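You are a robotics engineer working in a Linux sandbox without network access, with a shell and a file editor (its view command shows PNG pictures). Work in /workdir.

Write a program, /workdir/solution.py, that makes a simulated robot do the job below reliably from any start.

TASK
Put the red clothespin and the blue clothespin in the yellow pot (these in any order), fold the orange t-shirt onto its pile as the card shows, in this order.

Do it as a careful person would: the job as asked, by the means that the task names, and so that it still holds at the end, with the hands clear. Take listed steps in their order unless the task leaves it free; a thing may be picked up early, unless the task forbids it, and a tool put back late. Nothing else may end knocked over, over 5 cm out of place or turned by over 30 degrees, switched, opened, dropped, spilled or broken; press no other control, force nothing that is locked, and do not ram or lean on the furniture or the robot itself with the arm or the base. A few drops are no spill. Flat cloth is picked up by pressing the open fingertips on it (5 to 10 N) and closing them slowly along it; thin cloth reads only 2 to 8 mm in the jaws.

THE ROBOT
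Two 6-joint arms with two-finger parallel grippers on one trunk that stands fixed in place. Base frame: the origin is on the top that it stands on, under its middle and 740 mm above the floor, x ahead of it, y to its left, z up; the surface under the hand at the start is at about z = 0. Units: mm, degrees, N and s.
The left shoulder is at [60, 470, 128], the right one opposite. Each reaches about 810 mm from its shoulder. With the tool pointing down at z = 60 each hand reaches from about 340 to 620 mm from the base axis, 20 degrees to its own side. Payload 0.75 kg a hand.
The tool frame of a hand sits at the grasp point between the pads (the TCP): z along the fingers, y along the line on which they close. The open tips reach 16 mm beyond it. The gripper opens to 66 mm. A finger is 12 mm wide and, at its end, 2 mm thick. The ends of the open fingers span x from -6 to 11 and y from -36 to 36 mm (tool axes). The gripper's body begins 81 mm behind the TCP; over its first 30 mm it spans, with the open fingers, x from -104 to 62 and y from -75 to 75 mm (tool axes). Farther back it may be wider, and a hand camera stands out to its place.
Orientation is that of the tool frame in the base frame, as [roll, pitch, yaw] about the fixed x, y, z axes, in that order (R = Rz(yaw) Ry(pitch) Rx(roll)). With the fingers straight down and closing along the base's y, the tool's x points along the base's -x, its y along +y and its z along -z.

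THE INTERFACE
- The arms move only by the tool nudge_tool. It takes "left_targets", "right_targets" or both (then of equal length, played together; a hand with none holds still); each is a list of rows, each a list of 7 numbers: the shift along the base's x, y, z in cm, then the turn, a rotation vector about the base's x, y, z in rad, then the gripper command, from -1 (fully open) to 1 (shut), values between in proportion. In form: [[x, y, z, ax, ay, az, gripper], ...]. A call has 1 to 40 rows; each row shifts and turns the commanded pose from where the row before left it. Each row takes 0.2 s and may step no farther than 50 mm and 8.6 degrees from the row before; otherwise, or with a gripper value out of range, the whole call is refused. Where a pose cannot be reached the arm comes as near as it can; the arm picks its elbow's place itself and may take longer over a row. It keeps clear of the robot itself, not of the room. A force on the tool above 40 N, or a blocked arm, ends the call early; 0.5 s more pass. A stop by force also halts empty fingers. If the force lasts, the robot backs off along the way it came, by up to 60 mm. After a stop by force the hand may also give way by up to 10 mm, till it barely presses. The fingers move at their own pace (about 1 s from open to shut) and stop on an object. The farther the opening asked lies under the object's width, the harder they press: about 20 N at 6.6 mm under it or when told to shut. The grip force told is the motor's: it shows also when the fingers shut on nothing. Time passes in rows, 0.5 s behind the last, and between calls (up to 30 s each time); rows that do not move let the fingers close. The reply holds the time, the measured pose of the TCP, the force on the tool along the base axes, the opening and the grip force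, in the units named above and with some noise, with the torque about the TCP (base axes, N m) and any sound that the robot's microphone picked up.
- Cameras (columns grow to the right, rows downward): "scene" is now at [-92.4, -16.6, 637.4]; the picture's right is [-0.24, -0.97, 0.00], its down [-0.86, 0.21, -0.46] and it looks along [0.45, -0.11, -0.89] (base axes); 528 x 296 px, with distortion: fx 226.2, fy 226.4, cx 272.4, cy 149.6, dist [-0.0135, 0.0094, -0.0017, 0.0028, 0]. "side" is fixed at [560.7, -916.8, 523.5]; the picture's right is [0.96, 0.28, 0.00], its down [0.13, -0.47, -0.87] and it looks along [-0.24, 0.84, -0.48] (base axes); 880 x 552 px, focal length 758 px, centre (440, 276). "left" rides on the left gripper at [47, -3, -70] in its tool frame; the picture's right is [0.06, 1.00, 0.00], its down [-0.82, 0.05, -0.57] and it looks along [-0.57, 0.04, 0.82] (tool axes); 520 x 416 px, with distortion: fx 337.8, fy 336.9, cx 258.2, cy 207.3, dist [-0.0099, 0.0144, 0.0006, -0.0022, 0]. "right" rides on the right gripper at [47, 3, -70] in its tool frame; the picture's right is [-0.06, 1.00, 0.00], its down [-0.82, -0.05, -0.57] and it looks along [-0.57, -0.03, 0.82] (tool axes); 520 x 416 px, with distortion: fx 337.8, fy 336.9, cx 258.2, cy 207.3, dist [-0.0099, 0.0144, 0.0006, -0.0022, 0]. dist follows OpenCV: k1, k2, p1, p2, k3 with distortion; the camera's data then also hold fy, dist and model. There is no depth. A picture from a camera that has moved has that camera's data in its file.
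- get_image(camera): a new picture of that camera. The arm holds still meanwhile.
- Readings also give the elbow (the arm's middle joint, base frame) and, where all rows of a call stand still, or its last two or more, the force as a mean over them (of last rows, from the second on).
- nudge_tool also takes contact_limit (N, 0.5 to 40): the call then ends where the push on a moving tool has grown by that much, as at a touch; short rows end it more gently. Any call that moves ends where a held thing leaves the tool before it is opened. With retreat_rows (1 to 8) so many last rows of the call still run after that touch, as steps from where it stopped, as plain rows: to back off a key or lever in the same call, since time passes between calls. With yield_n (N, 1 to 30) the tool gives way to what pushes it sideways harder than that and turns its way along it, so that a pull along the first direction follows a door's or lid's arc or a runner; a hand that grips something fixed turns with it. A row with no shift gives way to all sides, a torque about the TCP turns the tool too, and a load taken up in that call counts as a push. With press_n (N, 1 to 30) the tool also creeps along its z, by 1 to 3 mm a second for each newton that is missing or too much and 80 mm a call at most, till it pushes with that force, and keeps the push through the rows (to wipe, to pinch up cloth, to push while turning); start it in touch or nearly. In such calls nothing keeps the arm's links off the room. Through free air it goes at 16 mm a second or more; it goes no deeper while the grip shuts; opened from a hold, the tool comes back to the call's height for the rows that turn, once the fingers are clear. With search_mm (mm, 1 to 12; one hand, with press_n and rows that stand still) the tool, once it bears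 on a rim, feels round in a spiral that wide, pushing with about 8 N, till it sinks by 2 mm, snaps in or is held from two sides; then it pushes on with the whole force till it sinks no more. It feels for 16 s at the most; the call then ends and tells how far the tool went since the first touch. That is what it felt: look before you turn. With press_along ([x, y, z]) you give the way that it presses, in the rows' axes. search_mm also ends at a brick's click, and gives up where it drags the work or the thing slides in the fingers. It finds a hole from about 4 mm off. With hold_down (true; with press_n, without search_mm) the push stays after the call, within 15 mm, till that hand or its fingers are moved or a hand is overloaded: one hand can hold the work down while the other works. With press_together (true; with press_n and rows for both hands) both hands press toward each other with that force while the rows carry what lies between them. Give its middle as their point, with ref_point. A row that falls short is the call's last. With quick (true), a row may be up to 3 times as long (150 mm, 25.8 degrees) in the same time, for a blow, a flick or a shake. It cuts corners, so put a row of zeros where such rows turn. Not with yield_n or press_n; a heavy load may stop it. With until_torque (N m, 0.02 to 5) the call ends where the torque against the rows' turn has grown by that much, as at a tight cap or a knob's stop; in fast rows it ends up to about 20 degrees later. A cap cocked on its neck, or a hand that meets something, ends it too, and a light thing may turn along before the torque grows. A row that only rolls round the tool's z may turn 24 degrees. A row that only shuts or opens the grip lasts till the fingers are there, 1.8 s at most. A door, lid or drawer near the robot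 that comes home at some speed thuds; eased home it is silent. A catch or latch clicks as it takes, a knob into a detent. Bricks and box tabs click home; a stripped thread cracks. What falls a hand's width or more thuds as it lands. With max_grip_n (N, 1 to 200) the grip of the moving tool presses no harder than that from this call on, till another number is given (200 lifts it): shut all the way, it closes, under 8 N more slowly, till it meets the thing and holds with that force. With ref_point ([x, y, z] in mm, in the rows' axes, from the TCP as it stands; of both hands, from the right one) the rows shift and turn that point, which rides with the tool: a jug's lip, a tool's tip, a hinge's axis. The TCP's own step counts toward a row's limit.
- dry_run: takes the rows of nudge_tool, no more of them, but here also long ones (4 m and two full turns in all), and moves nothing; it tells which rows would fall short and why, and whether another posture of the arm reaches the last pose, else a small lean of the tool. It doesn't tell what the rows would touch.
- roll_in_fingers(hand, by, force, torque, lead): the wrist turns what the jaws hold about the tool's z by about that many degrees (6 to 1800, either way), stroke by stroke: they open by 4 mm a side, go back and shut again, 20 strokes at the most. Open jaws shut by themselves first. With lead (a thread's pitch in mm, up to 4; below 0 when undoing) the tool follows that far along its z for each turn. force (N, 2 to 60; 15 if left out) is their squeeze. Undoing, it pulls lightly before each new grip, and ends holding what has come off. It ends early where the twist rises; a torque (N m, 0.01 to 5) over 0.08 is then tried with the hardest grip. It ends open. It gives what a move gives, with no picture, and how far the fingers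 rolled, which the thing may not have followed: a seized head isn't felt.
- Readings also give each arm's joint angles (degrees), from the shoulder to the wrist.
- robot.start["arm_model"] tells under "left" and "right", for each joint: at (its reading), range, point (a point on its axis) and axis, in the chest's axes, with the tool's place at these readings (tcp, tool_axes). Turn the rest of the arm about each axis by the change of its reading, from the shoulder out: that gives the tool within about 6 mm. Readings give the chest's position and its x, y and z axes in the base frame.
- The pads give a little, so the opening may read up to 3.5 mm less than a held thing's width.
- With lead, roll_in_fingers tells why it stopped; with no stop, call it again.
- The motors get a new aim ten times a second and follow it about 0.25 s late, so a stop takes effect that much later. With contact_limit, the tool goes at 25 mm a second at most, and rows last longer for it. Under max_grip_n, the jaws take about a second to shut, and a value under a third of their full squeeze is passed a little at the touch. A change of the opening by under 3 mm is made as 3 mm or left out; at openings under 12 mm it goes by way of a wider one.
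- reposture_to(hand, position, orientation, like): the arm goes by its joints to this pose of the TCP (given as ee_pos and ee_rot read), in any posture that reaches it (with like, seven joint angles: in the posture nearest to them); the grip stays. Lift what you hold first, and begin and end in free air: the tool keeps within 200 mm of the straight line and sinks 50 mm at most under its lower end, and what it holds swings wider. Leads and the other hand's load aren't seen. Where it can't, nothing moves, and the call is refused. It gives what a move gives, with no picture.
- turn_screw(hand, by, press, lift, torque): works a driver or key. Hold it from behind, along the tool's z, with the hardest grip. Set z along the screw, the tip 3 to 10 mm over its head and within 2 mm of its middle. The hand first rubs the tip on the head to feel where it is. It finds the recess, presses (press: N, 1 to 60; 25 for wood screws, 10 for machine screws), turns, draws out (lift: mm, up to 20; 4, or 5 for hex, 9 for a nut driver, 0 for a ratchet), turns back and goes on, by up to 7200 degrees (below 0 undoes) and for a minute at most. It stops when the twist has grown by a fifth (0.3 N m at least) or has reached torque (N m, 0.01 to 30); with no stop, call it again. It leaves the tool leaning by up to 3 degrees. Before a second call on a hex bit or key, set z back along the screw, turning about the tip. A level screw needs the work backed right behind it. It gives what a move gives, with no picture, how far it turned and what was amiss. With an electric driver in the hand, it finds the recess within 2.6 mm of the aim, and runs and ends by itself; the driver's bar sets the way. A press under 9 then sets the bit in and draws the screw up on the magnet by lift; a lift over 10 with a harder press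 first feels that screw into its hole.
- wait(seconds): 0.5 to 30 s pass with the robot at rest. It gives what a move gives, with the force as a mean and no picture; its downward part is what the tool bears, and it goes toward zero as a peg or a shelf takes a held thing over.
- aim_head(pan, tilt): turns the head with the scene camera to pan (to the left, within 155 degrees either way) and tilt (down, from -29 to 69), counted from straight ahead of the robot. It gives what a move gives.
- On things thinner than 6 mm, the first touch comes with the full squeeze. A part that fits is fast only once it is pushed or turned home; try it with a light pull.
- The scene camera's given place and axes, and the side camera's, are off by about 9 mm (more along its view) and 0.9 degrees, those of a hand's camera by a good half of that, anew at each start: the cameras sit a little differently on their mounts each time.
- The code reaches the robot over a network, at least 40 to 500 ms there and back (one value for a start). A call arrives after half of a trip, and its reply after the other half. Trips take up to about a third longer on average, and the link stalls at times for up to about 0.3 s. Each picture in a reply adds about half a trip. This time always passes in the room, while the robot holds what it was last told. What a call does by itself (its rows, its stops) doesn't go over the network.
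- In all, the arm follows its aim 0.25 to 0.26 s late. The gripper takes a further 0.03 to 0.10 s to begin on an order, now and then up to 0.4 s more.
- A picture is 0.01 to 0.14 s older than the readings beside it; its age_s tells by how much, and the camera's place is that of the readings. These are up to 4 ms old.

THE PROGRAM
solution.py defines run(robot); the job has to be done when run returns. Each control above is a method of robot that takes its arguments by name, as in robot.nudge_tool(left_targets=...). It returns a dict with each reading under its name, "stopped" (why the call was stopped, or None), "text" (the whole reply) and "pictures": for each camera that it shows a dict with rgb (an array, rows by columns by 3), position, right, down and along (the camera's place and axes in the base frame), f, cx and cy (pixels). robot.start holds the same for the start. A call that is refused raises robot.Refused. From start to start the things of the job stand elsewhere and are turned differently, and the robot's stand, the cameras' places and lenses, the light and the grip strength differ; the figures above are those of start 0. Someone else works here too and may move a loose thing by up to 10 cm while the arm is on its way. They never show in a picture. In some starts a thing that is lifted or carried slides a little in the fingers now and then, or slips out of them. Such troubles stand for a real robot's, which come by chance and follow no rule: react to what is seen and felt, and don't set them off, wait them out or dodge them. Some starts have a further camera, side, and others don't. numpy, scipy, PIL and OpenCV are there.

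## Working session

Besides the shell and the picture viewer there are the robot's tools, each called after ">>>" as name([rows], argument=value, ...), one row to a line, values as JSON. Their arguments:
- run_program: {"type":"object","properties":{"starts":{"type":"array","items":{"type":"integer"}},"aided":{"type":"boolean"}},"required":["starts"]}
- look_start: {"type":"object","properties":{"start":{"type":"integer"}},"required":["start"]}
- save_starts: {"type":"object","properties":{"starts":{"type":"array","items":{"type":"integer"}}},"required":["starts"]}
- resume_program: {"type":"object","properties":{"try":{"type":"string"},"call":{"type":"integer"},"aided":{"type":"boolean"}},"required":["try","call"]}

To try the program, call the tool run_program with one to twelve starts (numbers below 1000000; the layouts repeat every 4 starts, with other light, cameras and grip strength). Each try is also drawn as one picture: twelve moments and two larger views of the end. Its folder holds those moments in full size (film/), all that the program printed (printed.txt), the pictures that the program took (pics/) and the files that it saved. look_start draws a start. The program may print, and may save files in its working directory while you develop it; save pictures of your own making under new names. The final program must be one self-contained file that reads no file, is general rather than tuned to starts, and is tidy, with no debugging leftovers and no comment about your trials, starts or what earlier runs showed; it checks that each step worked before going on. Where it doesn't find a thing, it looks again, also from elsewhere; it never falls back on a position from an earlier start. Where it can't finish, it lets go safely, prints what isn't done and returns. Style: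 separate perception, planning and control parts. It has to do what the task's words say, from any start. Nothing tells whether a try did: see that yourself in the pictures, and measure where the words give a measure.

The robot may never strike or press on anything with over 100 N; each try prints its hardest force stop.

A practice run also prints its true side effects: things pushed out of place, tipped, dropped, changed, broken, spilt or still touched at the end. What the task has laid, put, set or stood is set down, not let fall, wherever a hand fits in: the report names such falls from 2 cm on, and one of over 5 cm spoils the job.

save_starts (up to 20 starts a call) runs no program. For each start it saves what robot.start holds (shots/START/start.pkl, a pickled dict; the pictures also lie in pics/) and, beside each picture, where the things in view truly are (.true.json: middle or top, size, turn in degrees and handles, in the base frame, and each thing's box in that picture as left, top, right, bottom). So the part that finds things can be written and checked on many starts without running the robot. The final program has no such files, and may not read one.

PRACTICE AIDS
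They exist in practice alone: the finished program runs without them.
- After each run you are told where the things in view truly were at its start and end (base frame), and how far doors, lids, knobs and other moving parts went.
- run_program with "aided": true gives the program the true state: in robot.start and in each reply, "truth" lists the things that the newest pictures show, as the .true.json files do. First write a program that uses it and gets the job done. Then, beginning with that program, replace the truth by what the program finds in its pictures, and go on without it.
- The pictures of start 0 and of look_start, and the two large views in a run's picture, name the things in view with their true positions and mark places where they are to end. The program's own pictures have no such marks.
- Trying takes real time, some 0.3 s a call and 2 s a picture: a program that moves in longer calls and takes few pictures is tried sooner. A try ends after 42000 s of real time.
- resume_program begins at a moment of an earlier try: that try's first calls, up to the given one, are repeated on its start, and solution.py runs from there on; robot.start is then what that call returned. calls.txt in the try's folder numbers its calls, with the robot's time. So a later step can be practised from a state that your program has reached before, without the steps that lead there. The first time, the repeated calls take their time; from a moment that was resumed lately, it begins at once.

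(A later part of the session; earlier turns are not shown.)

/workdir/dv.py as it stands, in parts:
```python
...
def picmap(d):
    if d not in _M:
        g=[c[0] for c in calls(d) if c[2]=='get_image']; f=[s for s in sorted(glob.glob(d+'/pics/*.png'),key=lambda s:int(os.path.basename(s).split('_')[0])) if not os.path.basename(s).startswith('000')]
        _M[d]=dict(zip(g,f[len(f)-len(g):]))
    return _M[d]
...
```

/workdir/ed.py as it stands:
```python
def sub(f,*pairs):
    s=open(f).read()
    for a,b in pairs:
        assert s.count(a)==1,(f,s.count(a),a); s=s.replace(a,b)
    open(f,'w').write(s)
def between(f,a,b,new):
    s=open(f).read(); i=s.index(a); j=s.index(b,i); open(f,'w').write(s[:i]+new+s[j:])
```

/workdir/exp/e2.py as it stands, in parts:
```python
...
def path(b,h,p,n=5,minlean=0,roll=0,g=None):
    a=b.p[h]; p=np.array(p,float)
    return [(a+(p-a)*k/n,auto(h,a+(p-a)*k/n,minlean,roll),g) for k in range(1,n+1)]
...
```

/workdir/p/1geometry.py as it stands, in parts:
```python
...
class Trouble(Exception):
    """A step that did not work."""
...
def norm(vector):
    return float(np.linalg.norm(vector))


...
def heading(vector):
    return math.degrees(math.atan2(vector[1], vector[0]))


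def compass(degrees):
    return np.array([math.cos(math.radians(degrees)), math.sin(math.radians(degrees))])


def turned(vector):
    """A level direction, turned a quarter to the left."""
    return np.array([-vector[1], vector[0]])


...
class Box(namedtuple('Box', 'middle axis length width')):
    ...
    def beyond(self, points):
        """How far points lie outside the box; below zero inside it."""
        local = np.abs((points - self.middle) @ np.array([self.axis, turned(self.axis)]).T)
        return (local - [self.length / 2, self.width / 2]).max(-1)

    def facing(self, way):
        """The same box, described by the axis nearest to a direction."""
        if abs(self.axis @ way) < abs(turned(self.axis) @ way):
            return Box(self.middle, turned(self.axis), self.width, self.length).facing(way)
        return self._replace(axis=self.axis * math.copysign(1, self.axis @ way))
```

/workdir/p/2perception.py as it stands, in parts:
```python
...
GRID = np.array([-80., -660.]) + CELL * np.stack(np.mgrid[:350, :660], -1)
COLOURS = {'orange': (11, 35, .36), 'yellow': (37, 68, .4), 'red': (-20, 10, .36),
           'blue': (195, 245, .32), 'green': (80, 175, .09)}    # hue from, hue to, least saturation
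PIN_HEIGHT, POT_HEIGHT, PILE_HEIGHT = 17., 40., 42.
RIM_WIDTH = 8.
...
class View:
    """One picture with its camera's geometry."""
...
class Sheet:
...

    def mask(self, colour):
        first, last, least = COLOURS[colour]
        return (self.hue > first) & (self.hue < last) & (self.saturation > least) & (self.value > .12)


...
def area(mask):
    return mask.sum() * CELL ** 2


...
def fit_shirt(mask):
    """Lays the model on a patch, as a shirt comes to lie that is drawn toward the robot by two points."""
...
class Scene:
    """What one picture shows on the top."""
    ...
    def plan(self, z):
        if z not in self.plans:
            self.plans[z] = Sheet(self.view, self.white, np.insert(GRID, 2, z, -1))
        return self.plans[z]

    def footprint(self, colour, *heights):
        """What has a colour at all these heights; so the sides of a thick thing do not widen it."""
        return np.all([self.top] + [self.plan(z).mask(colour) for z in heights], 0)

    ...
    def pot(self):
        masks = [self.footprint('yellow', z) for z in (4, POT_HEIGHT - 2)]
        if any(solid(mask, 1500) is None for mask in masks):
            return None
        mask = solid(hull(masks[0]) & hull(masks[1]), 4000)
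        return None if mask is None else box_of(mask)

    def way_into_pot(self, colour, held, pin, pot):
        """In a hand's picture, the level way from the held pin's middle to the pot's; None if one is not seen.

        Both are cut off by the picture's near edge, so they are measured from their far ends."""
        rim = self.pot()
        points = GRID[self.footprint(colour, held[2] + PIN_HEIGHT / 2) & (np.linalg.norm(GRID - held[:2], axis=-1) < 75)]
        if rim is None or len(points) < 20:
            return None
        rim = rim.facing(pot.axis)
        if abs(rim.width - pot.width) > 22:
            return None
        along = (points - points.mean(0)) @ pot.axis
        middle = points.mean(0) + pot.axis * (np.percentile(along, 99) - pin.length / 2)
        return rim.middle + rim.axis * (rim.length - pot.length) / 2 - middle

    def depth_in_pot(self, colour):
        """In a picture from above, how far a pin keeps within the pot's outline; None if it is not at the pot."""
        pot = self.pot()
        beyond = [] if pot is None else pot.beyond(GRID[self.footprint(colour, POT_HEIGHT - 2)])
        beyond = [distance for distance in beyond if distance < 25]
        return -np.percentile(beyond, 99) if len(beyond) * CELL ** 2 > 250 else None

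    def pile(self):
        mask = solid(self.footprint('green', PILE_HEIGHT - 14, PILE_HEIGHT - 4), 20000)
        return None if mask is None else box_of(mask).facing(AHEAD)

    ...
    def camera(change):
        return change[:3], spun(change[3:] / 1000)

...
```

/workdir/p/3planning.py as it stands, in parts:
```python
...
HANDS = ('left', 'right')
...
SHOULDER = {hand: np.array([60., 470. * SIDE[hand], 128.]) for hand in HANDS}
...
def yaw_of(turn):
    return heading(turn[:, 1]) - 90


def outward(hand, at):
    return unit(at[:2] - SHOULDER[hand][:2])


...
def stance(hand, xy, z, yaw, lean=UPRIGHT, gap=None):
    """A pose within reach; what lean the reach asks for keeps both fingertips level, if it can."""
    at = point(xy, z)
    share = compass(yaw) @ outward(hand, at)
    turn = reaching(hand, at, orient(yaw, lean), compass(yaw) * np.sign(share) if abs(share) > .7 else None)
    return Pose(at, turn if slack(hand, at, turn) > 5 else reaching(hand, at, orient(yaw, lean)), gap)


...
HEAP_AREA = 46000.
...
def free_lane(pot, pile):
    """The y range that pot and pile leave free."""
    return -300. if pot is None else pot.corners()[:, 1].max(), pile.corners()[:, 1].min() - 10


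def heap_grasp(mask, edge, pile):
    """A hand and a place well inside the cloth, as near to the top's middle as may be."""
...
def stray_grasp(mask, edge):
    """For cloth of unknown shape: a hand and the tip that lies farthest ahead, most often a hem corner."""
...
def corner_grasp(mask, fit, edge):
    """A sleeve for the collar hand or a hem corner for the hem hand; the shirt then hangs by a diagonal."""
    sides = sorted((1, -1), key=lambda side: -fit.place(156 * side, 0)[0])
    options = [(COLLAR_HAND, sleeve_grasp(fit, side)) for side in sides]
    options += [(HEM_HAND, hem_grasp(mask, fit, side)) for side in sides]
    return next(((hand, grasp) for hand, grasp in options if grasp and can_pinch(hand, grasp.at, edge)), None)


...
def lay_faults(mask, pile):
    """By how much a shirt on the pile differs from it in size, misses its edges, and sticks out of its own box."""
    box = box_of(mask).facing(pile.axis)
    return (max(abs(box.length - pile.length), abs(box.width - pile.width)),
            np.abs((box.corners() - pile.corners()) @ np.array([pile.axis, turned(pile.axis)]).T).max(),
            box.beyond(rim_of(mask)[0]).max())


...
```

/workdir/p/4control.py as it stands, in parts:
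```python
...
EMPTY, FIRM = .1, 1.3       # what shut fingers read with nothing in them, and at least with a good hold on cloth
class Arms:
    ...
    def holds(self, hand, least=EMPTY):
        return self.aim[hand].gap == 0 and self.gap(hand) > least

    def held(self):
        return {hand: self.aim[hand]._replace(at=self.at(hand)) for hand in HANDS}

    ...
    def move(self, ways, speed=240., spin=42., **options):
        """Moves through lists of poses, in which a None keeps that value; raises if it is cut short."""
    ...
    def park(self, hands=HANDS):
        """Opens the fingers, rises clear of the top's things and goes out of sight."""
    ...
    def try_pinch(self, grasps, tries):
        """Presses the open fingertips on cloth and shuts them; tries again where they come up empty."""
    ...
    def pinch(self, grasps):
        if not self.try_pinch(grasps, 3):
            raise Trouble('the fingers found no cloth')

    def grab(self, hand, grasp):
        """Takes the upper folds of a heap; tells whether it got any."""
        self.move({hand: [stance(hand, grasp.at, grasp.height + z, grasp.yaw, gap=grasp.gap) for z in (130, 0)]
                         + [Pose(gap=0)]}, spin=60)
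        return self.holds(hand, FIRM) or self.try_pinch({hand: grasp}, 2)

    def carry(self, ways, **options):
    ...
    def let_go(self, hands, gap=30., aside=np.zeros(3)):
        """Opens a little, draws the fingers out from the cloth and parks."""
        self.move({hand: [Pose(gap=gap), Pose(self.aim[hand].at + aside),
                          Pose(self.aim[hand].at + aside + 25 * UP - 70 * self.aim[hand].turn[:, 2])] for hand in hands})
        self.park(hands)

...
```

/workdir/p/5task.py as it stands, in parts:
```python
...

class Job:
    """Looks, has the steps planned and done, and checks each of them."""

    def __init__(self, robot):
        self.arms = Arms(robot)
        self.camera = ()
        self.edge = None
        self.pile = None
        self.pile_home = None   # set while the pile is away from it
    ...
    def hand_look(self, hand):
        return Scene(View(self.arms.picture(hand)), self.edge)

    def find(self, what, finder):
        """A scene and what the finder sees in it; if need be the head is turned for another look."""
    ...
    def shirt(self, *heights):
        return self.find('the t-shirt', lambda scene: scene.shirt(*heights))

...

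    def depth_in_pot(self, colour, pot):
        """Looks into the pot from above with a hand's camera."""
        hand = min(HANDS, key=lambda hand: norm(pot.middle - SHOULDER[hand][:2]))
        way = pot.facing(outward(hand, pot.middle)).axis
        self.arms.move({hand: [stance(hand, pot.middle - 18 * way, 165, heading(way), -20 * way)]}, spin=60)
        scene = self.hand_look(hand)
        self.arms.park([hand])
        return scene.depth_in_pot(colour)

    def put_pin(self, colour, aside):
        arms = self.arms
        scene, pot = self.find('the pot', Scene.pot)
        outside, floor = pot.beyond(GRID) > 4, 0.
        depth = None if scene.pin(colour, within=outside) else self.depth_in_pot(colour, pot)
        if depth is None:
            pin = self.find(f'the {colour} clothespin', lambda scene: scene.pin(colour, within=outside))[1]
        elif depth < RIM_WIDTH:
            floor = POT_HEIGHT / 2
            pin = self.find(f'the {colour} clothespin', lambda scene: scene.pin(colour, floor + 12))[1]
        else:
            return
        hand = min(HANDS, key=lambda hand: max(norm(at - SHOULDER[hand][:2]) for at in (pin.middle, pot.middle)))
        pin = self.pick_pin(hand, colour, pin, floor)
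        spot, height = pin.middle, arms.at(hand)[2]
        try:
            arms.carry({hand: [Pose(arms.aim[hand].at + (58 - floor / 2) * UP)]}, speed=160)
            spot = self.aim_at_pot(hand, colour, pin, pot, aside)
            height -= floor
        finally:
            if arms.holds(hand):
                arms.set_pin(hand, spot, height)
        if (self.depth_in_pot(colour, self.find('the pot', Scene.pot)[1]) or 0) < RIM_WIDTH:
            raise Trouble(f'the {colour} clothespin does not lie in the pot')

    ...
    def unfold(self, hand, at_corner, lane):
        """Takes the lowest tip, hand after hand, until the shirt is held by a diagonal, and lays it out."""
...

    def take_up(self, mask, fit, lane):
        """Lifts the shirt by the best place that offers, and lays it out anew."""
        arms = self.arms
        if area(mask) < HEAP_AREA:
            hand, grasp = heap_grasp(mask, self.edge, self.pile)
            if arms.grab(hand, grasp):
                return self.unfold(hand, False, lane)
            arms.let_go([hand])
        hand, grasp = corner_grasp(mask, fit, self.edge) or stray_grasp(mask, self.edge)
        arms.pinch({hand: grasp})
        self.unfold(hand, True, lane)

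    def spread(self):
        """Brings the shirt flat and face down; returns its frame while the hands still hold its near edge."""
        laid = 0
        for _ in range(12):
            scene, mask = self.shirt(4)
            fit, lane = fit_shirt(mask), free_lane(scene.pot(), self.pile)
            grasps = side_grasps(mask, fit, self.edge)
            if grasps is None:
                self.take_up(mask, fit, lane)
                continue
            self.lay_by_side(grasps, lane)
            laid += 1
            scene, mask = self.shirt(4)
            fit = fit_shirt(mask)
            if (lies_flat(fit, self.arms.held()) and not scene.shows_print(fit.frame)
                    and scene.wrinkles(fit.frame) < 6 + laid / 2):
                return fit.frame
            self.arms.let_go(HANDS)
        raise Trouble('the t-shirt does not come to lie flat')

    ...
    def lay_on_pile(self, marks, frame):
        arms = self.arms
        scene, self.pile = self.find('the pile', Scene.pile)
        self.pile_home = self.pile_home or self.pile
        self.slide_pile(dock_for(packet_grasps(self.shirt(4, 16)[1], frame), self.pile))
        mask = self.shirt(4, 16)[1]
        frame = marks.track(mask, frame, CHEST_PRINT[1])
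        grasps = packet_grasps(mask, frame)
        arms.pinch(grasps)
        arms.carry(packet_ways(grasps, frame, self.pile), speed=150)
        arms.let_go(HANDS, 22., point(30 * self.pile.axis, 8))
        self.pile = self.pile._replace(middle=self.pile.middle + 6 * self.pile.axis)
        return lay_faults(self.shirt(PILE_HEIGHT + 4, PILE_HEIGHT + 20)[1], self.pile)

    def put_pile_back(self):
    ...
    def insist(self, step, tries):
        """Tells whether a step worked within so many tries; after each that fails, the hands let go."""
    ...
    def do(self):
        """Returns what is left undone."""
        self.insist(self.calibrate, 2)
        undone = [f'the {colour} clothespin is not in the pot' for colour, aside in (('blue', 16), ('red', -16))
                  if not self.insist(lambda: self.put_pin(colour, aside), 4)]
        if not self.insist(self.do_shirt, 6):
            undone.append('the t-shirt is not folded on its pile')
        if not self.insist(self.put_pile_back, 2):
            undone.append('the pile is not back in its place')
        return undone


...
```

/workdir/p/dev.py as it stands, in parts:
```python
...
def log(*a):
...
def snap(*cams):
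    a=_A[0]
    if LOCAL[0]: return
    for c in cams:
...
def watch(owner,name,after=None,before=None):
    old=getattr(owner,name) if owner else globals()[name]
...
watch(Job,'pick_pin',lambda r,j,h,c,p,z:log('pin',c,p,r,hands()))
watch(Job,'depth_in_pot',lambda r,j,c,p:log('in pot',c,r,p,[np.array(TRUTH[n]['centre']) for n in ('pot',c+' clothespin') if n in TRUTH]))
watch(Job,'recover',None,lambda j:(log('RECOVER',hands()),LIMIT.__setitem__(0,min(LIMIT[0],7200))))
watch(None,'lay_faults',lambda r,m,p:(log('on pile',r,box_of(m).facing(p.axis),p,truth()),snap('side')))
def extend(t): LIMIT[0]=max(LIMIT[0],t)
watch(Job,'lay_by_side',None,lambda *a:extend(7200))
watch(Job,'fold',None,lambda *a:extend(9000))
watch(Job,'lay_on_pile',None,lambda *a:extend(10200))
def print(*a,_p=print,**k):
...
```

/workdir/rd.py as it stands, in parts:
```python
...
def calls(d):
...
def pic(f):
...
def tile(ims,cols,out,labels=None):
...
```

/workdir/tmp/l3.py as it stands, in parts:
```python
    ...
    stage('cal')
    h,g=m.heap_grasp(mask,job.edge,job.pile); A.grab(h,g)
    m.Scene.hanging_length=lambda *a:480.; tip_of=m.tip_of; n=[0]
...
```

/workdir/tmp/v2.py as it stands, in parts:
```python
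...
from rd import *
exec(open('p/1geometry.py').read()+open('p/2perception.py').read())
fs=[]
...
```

```bash
cd /workdir; for s in 36 37 38 39 40 41 42 43; do echo "== $s"; grep -h ' way \|>>\|in pot\|camera' runs/023_start$s/log.txt | cut -c1-170 | head -9; done; grep -h -A4 DRY runs/023_start39/log.txt | cut -c1-420; cat > tmp/t2.py <<'E'
import sys; sys.path.insert(0,'/workdir')
from dv import *
ims=[];lab=[]
for st in range(36,44):
    d=f'runs/023_start{st}'; pm=picmap(d)
    ns=[int(l.split()[0][1:]) for l in open(d+'/log.txt') if ' way ' in l]
    for n in (ns[0],ns[-1]):
        ims.append(cv2.resize(pic(pm[n])['rgb'],None,fx=.7,fy=.7)); lab.append(f'{st}#{n}')
tile(ims,4,'tmp/a.png',lab)
E
./py tmp/t2.py
```

```text
== 36
#16 t17 r0 camera [0,1,-2] 8 res 0.7
#29 t28 r1 way [-3,-13] box([270,-337] 8 95x122) [260,-323,67] ([259,-334,20] [257,-323,75])
#38 t37 r1 in pot blue 26 box([262,-337] 10 113x112) ([259,-334,20] [250,-319,13])
#50 t48 r2 way [-20,19] box([268,-334] 12 88x120) [266,-354,66] ([259,-334,20] [267,-354,74])
#59 t56 r2 in pot red 12 box([260,-338] 10 112x112) ([258,-335,20] [251,-348,13])
== 37
#16 t18 r0 camera [-7,-2,3] 7 res 0.6
#29 t31 r1 way [-12,-13] box([261,-390] 69 118x92) [263,-369,67] ([251,-377,20] [260,-365,71])
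#38 t42 r2 in pot blue 24 box([257,-384] 72 113x115) ([251,-377,20] [253,-363,13])
#50 t54 r2 way [-13,23] box([259,-387] 77 114x86) [253,-402,67] ([251,-377,20] [251,-398,76])
#59 t65 r3 in pot red 10 box([255,-384] 71 112x114) ([250,-377,20] [232,-389,13])
== 38
#16 t21 r0 camera [3,1,6] 5 res 0.6
#28 t33 r1 way [-17,-9] box([256,-355] 75 119x85) [257,-337,65] ([251,-357,20] [263,-343,69])
#37 t44 r2 in pot blue 24 box([253,-352] 80 110x111) ([251,-357,20] [247,-335,13])
#49 t57 r2 way [-17,27] box([257,-349] 81 121x82) [252,-369,64] ([251,-357,20] [256,-375,72])
#58 t68 r3 in pot red 10 box([251,-351] 81 110x110) ([249,-357,20] [236,-363,13])
== 39
#16 t23 r0 camera [-1,2,7] 3 res 0.7
#29 t38 r1 way [-3,-27] box([192,-301] 78 114x100) [186,-273,66] ([180,-294,20] [179,-269,72])
#38 t51 r2 in pot blue 27 box([182,-289] 83 109x111) ([180,-294,20] [178,-279,13])
#50 t66 r3 way [6,5] box([193,-300] 80 114x101) [181,-306,67] ([180,-294,20] [175,-301,72])
#59 t79 r3 in pot red 23 box([182,-289] 83 109x110) ([180,-294,20] [179,-312,13])
== 40
#16 t21 r0 camera [-5,-2,8] 8 res 0.7
#29 t35 r1 way [-7,-15] box([264,-334] 8 87x108) [260,-320,67] ([259,-334,20] [257,-321,74])
#38 t46 r2 in pot blue 23 box([263,-334] 10 111x112) ([259,-334,20] [248,-319,13])
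#50 t60 r2 way [-16,15] box([268,-334] 10 83x108) [269,-352,66] ([259,-334,20] [269,-352,73])
#59 t72 r3 in pot red 13 box([262,-334] 10 111x112) ([259,-334,20] [255,-351,13])
== 41
#16 t19 r0 camera [-1,-2,5] 7 res 0.5
#29 t31 r1 way [-12,-13] box([257,-383] 69 115x92) [257,-367,66] ([251,-377,20] [260,-367,72])
#38 t42 r1 in pot blue 27 box([250,-382] 71 113x113) ([251,-377,20] [254,-365,13])
#50 t54 r2 way [-3,17] box([258,-382] 69 113x89) [247,-398,67] ([251,-377,20] [251,-396,73])
#59 t66 r3 in pot red 18 box([250,-382] 71 113x113) ([251,-377,20] [243,-394,13])
== 42
#16 t19 r0 camera [-5,-1,2] 7 res 0.3
#29 t32 r1 way [-34,-2] box([250,-347] 81 105x65) [260,-339,65] ([251,-357,20] [265,-346,73])
#33 t36 r1 way [-38,-1] box([253,-347] 81 104x64) [262,-341,65] ([251,-357,20] [268,-347,73])
#37 t40 r1 way [-36,-1] box([252,-347] 81 105x66) [261,-341,66] ([251,-357,20] [266,-347,74])
#44 t49 r2 >> trouble: the pot is not under the hand
#58 t64 r3 way [-30,-3] box([250,-346] 81 104x65) [259,-340,65] ([251,-357,20] [264,-346,70])
#62 t68 r3 way [-32,-3] box([250,-346] 81 105x66) [259,-340,65] ([251,-357,20] [263,-346,71])
#66 t72 r3 way [-31,-2] box([253,-347] 80 104x66) [262,-340,68] ([251,-357,20] [266,-347,73])
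#73 t81 r4 >> trouble: the pot is not under the hand
== 43
#16 t18 r0 camera [-1,-2,8] 6 res 0.9
#29 t29 r1 way [-20,-13] box([190,-298] 79 108x80) [192,-285,66] ([180,-294,20] [192,-281,73])
#38 t38 r1 in pot blue None box([188,-300] 84 113x113) ([180,-294,20] [171,-278,13])
#38 t38 r1 >> trouble: the blue clothespin does not lie in the 
#44 t44 r2 in pot blue None box([188,-300] 84 113x113) ([180,-294,20] [171,-278,13])
#53 t51 r2 >> trouble: the blue clothespin is not in sight
#59 t57 r2 in pot blue None box([188,-300] 84 113x113) ([180,-294,20] [171,-278,13])
#68 t64 r3 >> trouble: the blue clothespin is not in sight
#74 t69 r3 in pot blue None box([188,-300] 83 113x113) ([180,-294,20] [171,-278,13])
#59 t79 r3 DRY hem 254 every row is in reach
#60 t79 r3 pinch {l:G([324,-39] y2 g54) r:G([200,-45] y2 g54)}
#60 t79 r3 pinched True 
#60 t79 r3 let go 
#60 t79 r3 DRY lay 254 box([297,130] -18 209x172) every row is in reach
#60 t79 r3 pinch {l:G([337,197] y-86 g50) r:G([208,188] y94 g50)}
#60 t79 r3 pinched True 
#60 t79 r3 let go 
#60 t79 r3 DRY hem 275 every row is in reach
#61 t79 r3 pinch {l:G([354,-19] y3 g54) r:G([230,-27] y3 g54)}
#61 t79 r3 pinched True 
#61 t79 r3 let go 
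#61 t79 r4 DRY lay 275 box([303,149] -17 209x172) every row is in reach
#61 t79 r4 pinch {l:G([300,174] y-93 g50) r:G([168,181] y87 g50)}
#61 t79 r4 pinched True 
#61 t79 r4 let go 
#61 t79 r4 DRY hem 240 every row is in reach
#62 t79 r4 pinch {l:G([289,-41] y-3 g54) r:G([166,-35] y-3 g54)}
#62 t79 r4 pinched True 
#62 t79 r4 let go 
#62 t79 r4 DRY lay 240 box([298,133] -18 209x172) every row is in reach
#62 t79 r4 push left [335,551] -87 [326,218] -108
#62 t79 r4 DRY push box([298,133] -18 209x172) every row is in reach
#62 t79 r4 push right [269,47] 72 [311,160] 79
#62 t79 r4 DRY push box([328,249] -10 209x172) every row is in reach
#62 t79 r4 push left [311,160] 79 [347,371] 93
#62 t79 r4 DRY push box([341,461] 3 209x172) every row is in reach
```

View /workdir/tmp/a.png

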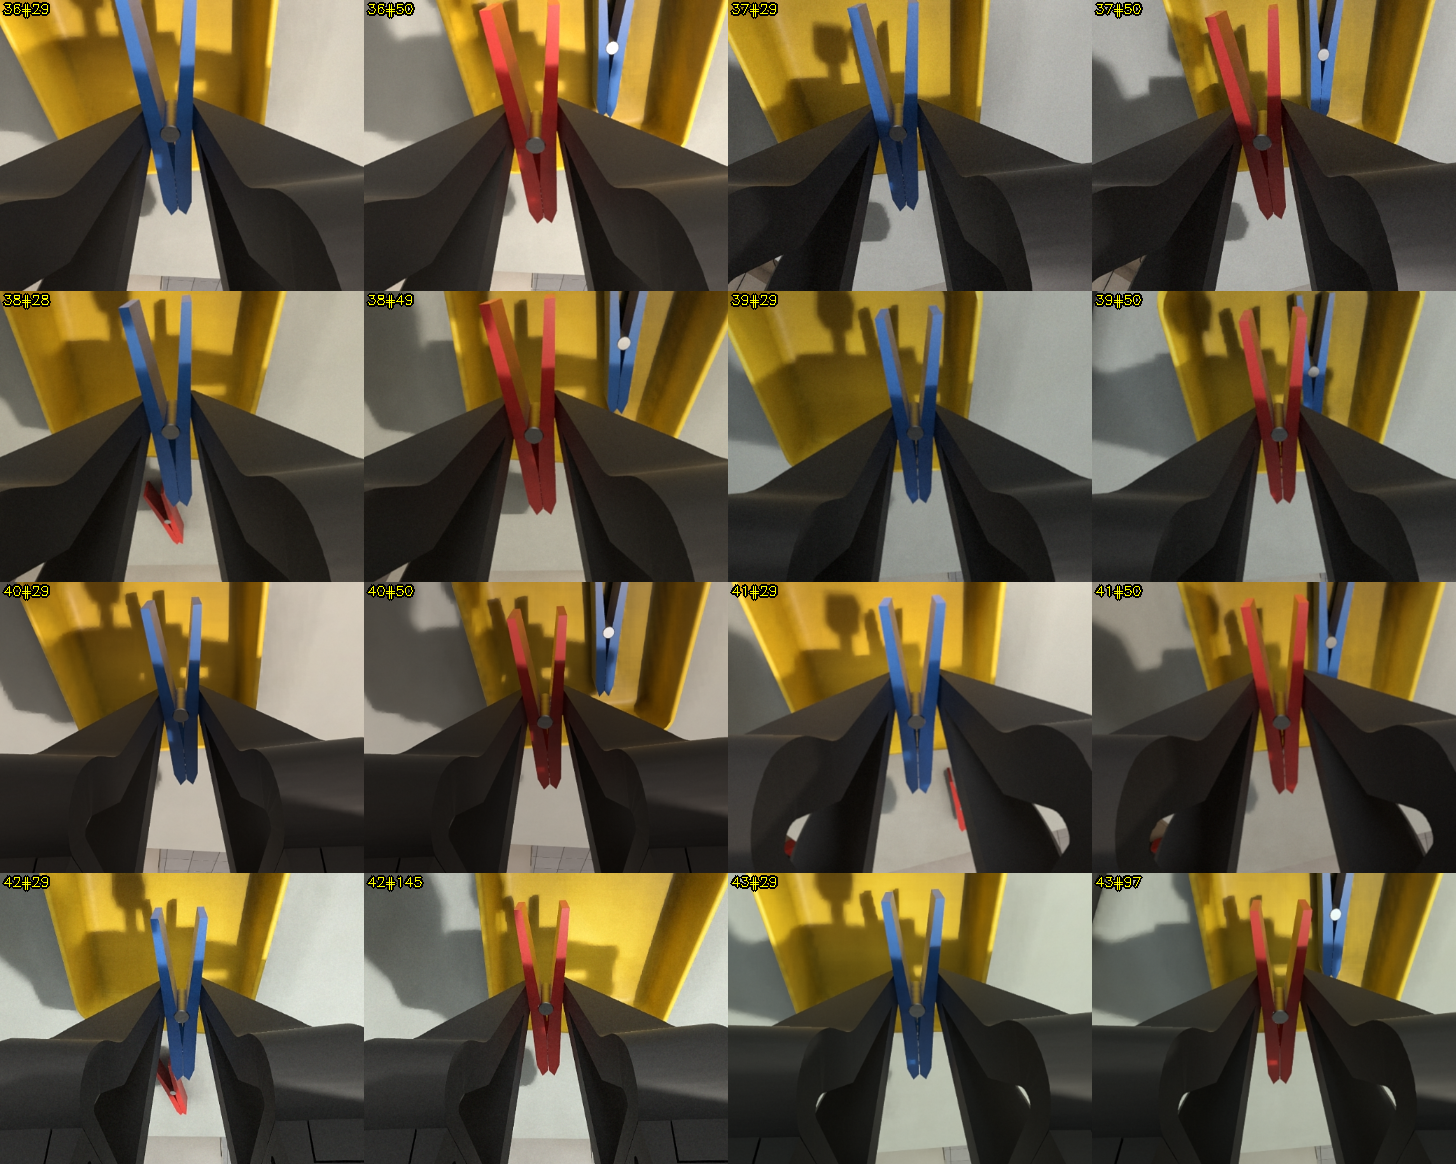

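```bash
cd /workdir; python3 - <<'E'
from ed import *
between('p/2perception.py','        rim = self.pot()\n        points = GRID[self.footprint(colour, held','    def depth_in_pot','''        axes, middles = np.array([pot.axis, turned(pot.axis)]), []
        for shade, z, box, within in (('yellow', POT_HEIGHT, pot, 125), (colour, held[2] + PIN_HEIGHT - 2, pin, 60)):
            near = np.linalg.norm(GRID - held[:2], axis=-1) < within
            along, across = axes @ GRID[self.footprint(shade, z) & near].T
            if len(along) < 20 or shade == 'yellow' and abs(np.ptp(across) - pot.width) > 25:
                return None
            middles.append((np.sort(along)[-3] - box.length / 2, np.percentile(across, (.5, 99.5)).mean()))
        return np.subtract(*middles) @ axes

''')
E
cat > tmp/t2.py <<'E'
import sys; sys.path.insert(0,'/workdir')
from dv import *
ims=[];lab=[]
for st in range(36,44):
    d=f'runs/023_start{st}'; pm=picmap(d); C=calls(d); L=open(d+'/log.txt').read().split('\n'); o=[]
    for l in L:
        if ' pin ' in l and 'box' in l: c=l.split()[4]; ln=float(re.search(r' (\d+)x',l)[1])
        if ' way ' in l:
            n=int(l.split()[0][1:]); r=[k for k in C if k[0]<=n and 'right_ee_pos' in k[4]][-1][4]; R=Rotation.from_euler('xyz',r['right_ee_rot'],degrees=True).as_matrix(); at=np.array(r['right_ee_pos'])+16*R[:,2]
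            ax=compass(yaw_of(R)); w=Scene(View(pic(pm[n])),520.).way_into_pot(c,at,Box(0,0,ln,0),Box(0,ax,110,110))
            T=[np.array(eval(x)) for x in re.findall(r'\[[-\d,]+\]',l)[-2:]]; e=w-(T[0]-T[1])[:2]; o.append((round(e@ax),round(e@turned(ax))))
    print(st,o[:2],o[-1],end=' | ')
    n=[int(l.split()[0][1:]) for l in L if ' in pot red' in l][-1]; n=max(k for k,f in pm.items() if k<=n and 'scene' not in f); s=Scene(View(pic(pm[n])),520.); b=s.pot(); P=s.plan(38); ins=b.beyond(GRID)<0
    print([int(area(s.footprint(c,38)&ins)) for c in ('red','blue')],int(area(ins&(P.hue>170)&(P.hue<270)&(P.saturation>.12))),int(area(ins&(P.hue>-30)&(P.hue<18)&(P.saturation>.3))),s.white.round())
    ims.append(cv2.resize(s.view.rgb,None,fx=.7,fy=.7)); lab.append(st)
tile(ims,4,'tmp/a.png',lab)
E
./py tmp/t2.py; grep -h DRY runs/023_start*/log.txt | grep -v 'every row' | cut -c1-300
```

```text
36 [(-2, -2), (-3, -2)] (-3, -2) | [588, 512] 712 720 [238. 228. 210.]
37 [(7, -2), (-2, -2)] (-2, -2) | [600, 516] 664 704 [195. 195. 189.]
38 [(-1, 3), (-5, 4)] (-5, 4) | [616, 548] 712 732 [198. 192. 172.]
39 [(2, -3), (5, -2)] (5, -2) | [564, 332] 644 656 [168. 172. 164.]
40 [(2, 0), (2, -4)] (2, -4) | [524, 432] 640 632 [204. 194. 179.]
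41 [(4, -4), (2, -4)] (2, -4) | [552, 500] 656 668 [219. 212. 195.]
42 [(3, 5), (3, 5)] (5, 2) | [532, 0] 0 616 [195. 198. 189.]
43 [(3, -3), (4, -3)] (4, -3) | [504, 240] 640 608 [192. 197. 180.]
```

View /workdir/tmp/a.png

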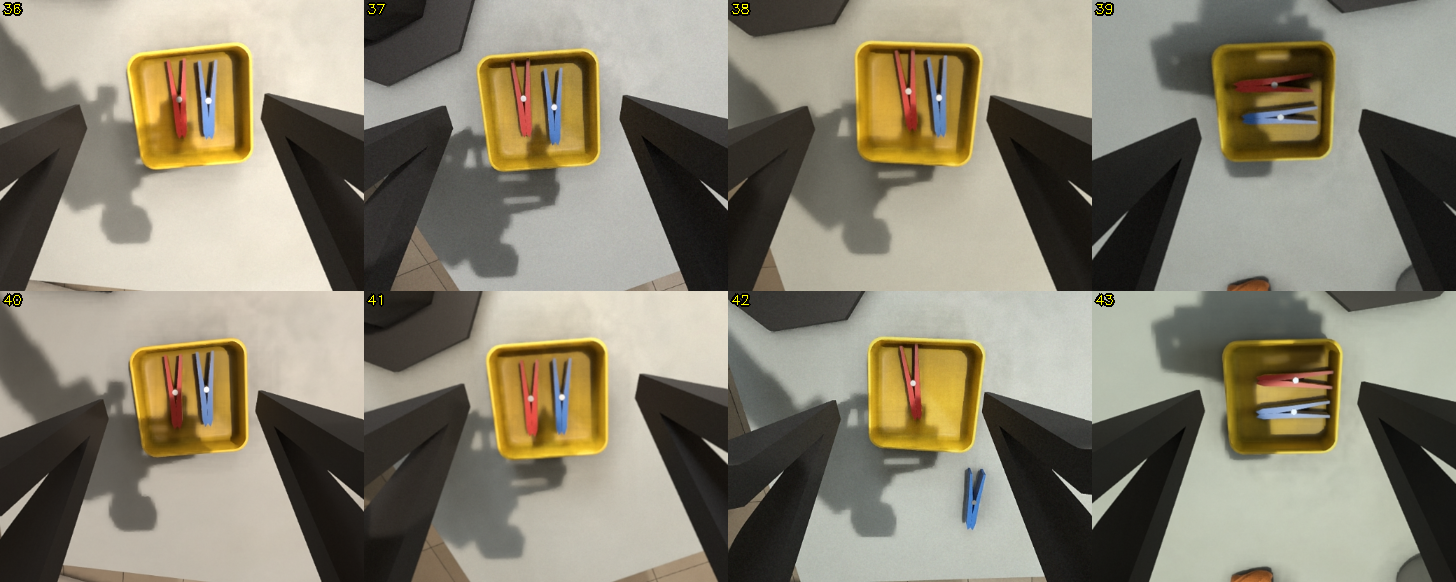

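```bash
cd /workdir; python3 - <<'E'
from ed import *
f='p/2perception.py'
sub(f,('''    def mask(self, colour):
        first, last, least = COLOURS[colour]
        return (self.hue > first) & (self.hue < last) & (self.saturation > least) & (self.value > .12)
''','''    def mask(self, colour, strength=1.):
        first, last, least = COLOURS[colour]
        return (self.hue > first) & (self.hue < last) & (self.saturation > least * strength) & (self.value > .12)
'''),("'blue': (195, 245, .32)","'blue': (195, 245, .28)"))
between(f,'''        beyond = [] if pot is None else''','    def pile(self):','''        if pot is None:
            return None
        beyond = pot.beyond(GRID)
        found = self.plan(POT_HEIGHT - 2).mask(colour, np.where(beyond < -RIM_WIDTH, .5, 1.)) & (beyond < 20)
        return -np.percentile(beyond[found], 99) if area(found) > 250 else None

''')
f='p/5task.py'
between(f,'    def depth_in_pot(self','''        hand = min(HANDS, key=lambda hand: max(norm(at''','''    def look_into(self, pot):
        """Looks from above with a hand's camera."""
        hand = min(HANDS, key=lambda hand: norm(pot.middle - SHOULDER[hand][:2]))
        way = pot.facing(outward(hand, pot.middle)).axis
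        self.arms.move({hand: [stance(hand, pot.middle - 18 * way, 165, heading(way), -20 * way)]}, spin=60)
        scene = self.hand_look(hand)
        self.arms.park([hand])
        return scene

    def put_pin(self, colour, aside):
        arms = self.arms
        scene, pot = self.find('the pot', Scene.pot)
        outside = pot.beyond(GRID) > 4
        pin = scene.pin(colour, within=outside)
        if pin is None:
            above = self.look_into(pot)
            if above.in_pot(colour):
                return
            pin = above.pin(colour, POT_HEIGHT / 2) or self.find(
                f'the {colour} clothespin', lambda scene: scene.pin(colour, within=outside))[1]
        floor = POT_HEIGHT / 2 if pot.beyond(pin.middle) < 0 else 0.
''')
sub(f,("        if (self.depth_in_pot(colour, self.find('the pot', Scene.pot)[1]) or 0) < RIM_WIDTH:","        if not self.look_into(self.find('the pot', Scene.pot)[1]).in_pot(colour):"),
('''    def take_up(self, mask, fit, lane):
        """Lifts the shirt by the best place that offers, and lays it out anew."""
        arms = self.arms
        if area(mask) < HEAP_AREA:
            hand, grasp = heap_grasp(mask, self.edge, self.pile)
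            if arms.grab(hand, grasp):
                return self.unfold(hand, False, lane)
            arms.let_go([hand])
        hand, grasp = corner_grasp(mask, fit, self.edge) or stray_grasp(mask, self.edge)
        arms.pinch({hand: grasp})
        self.unfold(hand, True, lane)
''','''    def take_up(self, mask, fit, pot, lane):
        """Lifts the shirt by the best place that offers, and lays it out anew."""
        clear = mask if pot is None else mask & (pot.beyond(GRID) > 35)
        heaped = area(mask) < HEAP_AREA or area(mask & (self.pile.beyond(GRID) < 0)) > 3000
        if heaped:
            hand, grasp = heap_grasp(clear, self.edge, self.pile)
            self.arms.grab(hand, grasp)
        else:
            hand, grasp = corner_grasp(mask, fit, self.edge) or stray_grasp(clear, self.edge)
            self.arms.pinch({hand: grasp})
        self.unfold(hand, not heaped, lane)
'''),
('''        for _ in range(12):
            scene, mask = self.shirt(4)
            fit, lane = fit_shirt(mask), free_lane(scene.pot(), self.pile)
''','''        while self.arms.reading['time_s'] < PATIENCE:
            scene, mask = self.shirt(4)
            pot = scene.pot()
            fit, lane = fit_shirt(mask), free_lane(pot, self.pile)
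'''),("self.take_up(mask, fit, lane)","self.take_up(mask, fit, pot, lane)"),
("class Job:","PATIENCE = 1500.    # seconds, after which the shirt is not spread anew\n\n\nclass Job:"),
("        return lay_faults(self.shirt(PILE_HEIGHT + 4, PILE_HEIGHT + 20)[1], self.pile)\n",
"""        size, edges, bulge = lay_faults(self.shirt(PILE_HEIGHT + 4, PILE_HEIGHT + 20)[1], self.pile)
        if max(size, edges) > 32 or bulge > 18:
            raise Trouble('the t-shirt does not lie neatly on the pile')
"""),("self.insist(self.do_shirt, 6)","self.insist(self.do_shirt, 12)"))
sub('p/2perception.py',('''    def depth_in_pot(self, colour):
        """In a picture from above, how far a pin keeps within the pot's outline; None if it is not at the pot."""
        pot = self.pot()
        if pot is None:
            return None
''','''    def in_pot(self, colour):
        """In a picture from above, whether a pin lies in the pot and clear of its rim. Glare may pale it there."""
        pot = self.pot()
        if pot is None:
            return False
'''),("return -np.percentile(beyond[found], 99) if area(found) > 250 else None","return area(found) > 250 and np.percentile(beyond[found], 99) < -RIM_WIDTH"))
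sub('p/4control.py',('''        """Takes the upper folds of a heap; tells whether it got any."""''','''        """Takes the upper folds of a heap; where it is too low for that, pinches it."""'''),
("        return self.holds(hand, FIRM) or self.try_pinch({hand: grasp}, 2)\n","        if not self.holds(hand, FIRM):\n            self.pinch({hand: grasp})\n"))
s=open('p/dev.py').read()
i=s.index("watch(Job,'depth_in_pot'"); j=s.index('\n',i)
s=s[:i]+"watch(Scene,'in_pot',lambda r,s,c:log('in pot',c,r,[np.array(TRUTH[n]['centre']) for n in ('pot',c+' clothespin') if n in TRUTH]))"+s[j:]
s=s.replace('extend(7200)','extend(6600)').replace('extend(9000)','extend(8400)').replace('extend(10200)','extend(9000)').replace("watch(Job,'put_pile","watch(Job,'put_pile")
s=s.replace("def extend(t)","watch(Job,'slide_pile',lambda r,j,g:snap('side'))\ndef extend(t)").replace("def extend(t): LIMIT[0]=max(LIMIT[0],t)","def extend(t): LIMIT[0]=max(LIMIT[0],t)")
open('p/dev.py','w').write(s)
E
sed -i 's/h,g=m.heap_grasp(mask,job.edge,job.pile); A.grab(h,g)/h,g=m.heap_grasp(mask,job.edge,job.pile); A.grab(h,g); m.lay_faults=lambda *a:(0,0,0)/' tmp/l3.py
./mkp.sh p/dev.py; ./py tmp/l3.py 1 2>&1 | cut -c1-200; cat > tmp/t2.py <<'E'
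import sys; sys.path.insert(0,'/workdir')
from dv import *
for run,sts in (('022',range(24,36)),('023',range(36,44))):
  for st in sts:
    d=f'runs/{run}_start{st}'; pm=picmap(d); L=open(d+'/log.txt').read().split('\n')
    n=[int(l.split()[0][1:]) for l in L if ' in pot red' in l][0]; n=max(k for k,f in pm.items() if k<=n and 'scene' not in f); s=Scene(View(pic(pm[n])),520.)
    n0=[int(l.split()[0][1:]) for l in L if ' camera ' in l][0]; s0=scene(d,min(k for k in pm if k>n0)); out=s0.pot().beyond(GRID)>4
    print(st,[bool(s.in_pot(c)) for c in ('red','blue')],[s0.pin(c,within=out).middle.round().tolist() for c in ('red','blue')],end='; ')
E
./py tmp/t2.py
```

```text
1 cal t21 []
1 unfold t69 []
1 diag side t91 []
1 side t106 []
[array([-105.,   17.]), array([-137.,  355.])]
1 near t112 []
1 far t125 []
1 hem t142 [(127.2, 'hands collide'), (139.0, 'hands collide')]
1 pile t176 [(158.1, 'hands collide'), (158.3, 'hands collide'), (158.5, 'hands collide')]
[242. 152.  73.]
1 back t199 []
[320. 404.  73.]
24 [True, True] [[413.0, -401.0], [407.0, -345.0]]; 25 [True, True] [[422.0, -393.0], [397.0, -334.0]]; 26 [True, True] [[407.0, -368.0], [391.0, -309.0]]; 27 [True, True] [[347.0, -359.0], [338.0, -274.0]]; 28 [True, True] [[398.0, -397.0], [395.0, -343.0]]; 29 [True, True] [[412.0, -388.0], [389.0, -331.0]]; 30 [False, False] [[422.0, -372.0], [403.0, -311.0]]; 31 [True, True] [[353.0, -362.0], [342.0, -275.0]]; 32 [True, True] [[397.0, -399.0], [395.0, -344.0]]; 33 [True, True] [[411.0, -390.0], [388.0, -332.0]]; 34 [True, True] [[409.0, -372.0], [393.0, -312.0]]; 35 [True, True] [[348.0, -362.0], [338.0, -275.0]]; 36 [True, True] [[399.0, -397.0], [396.0, -343.0]]; 37 [True, True] [[417.0, -388.0], [392.0, -330.0]]; 38 [True, True] [[407.0, -367.0], [390.0, -308.0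]]; 39 [True, True] [[346.0, -352.0], [336.0, -268.0]]; 40 [True, True] [[399.0, -393.0], [395.0, -339.0]]; 41 [True, True] [[408.0, -387.0], [386.0, -329.0]]; 42 [True, False] [[409.0, -369.0], [392.0, -309.0]]; 43 [True, True] [[356.0, -364.0], [345.0, -277.0]]; 
```

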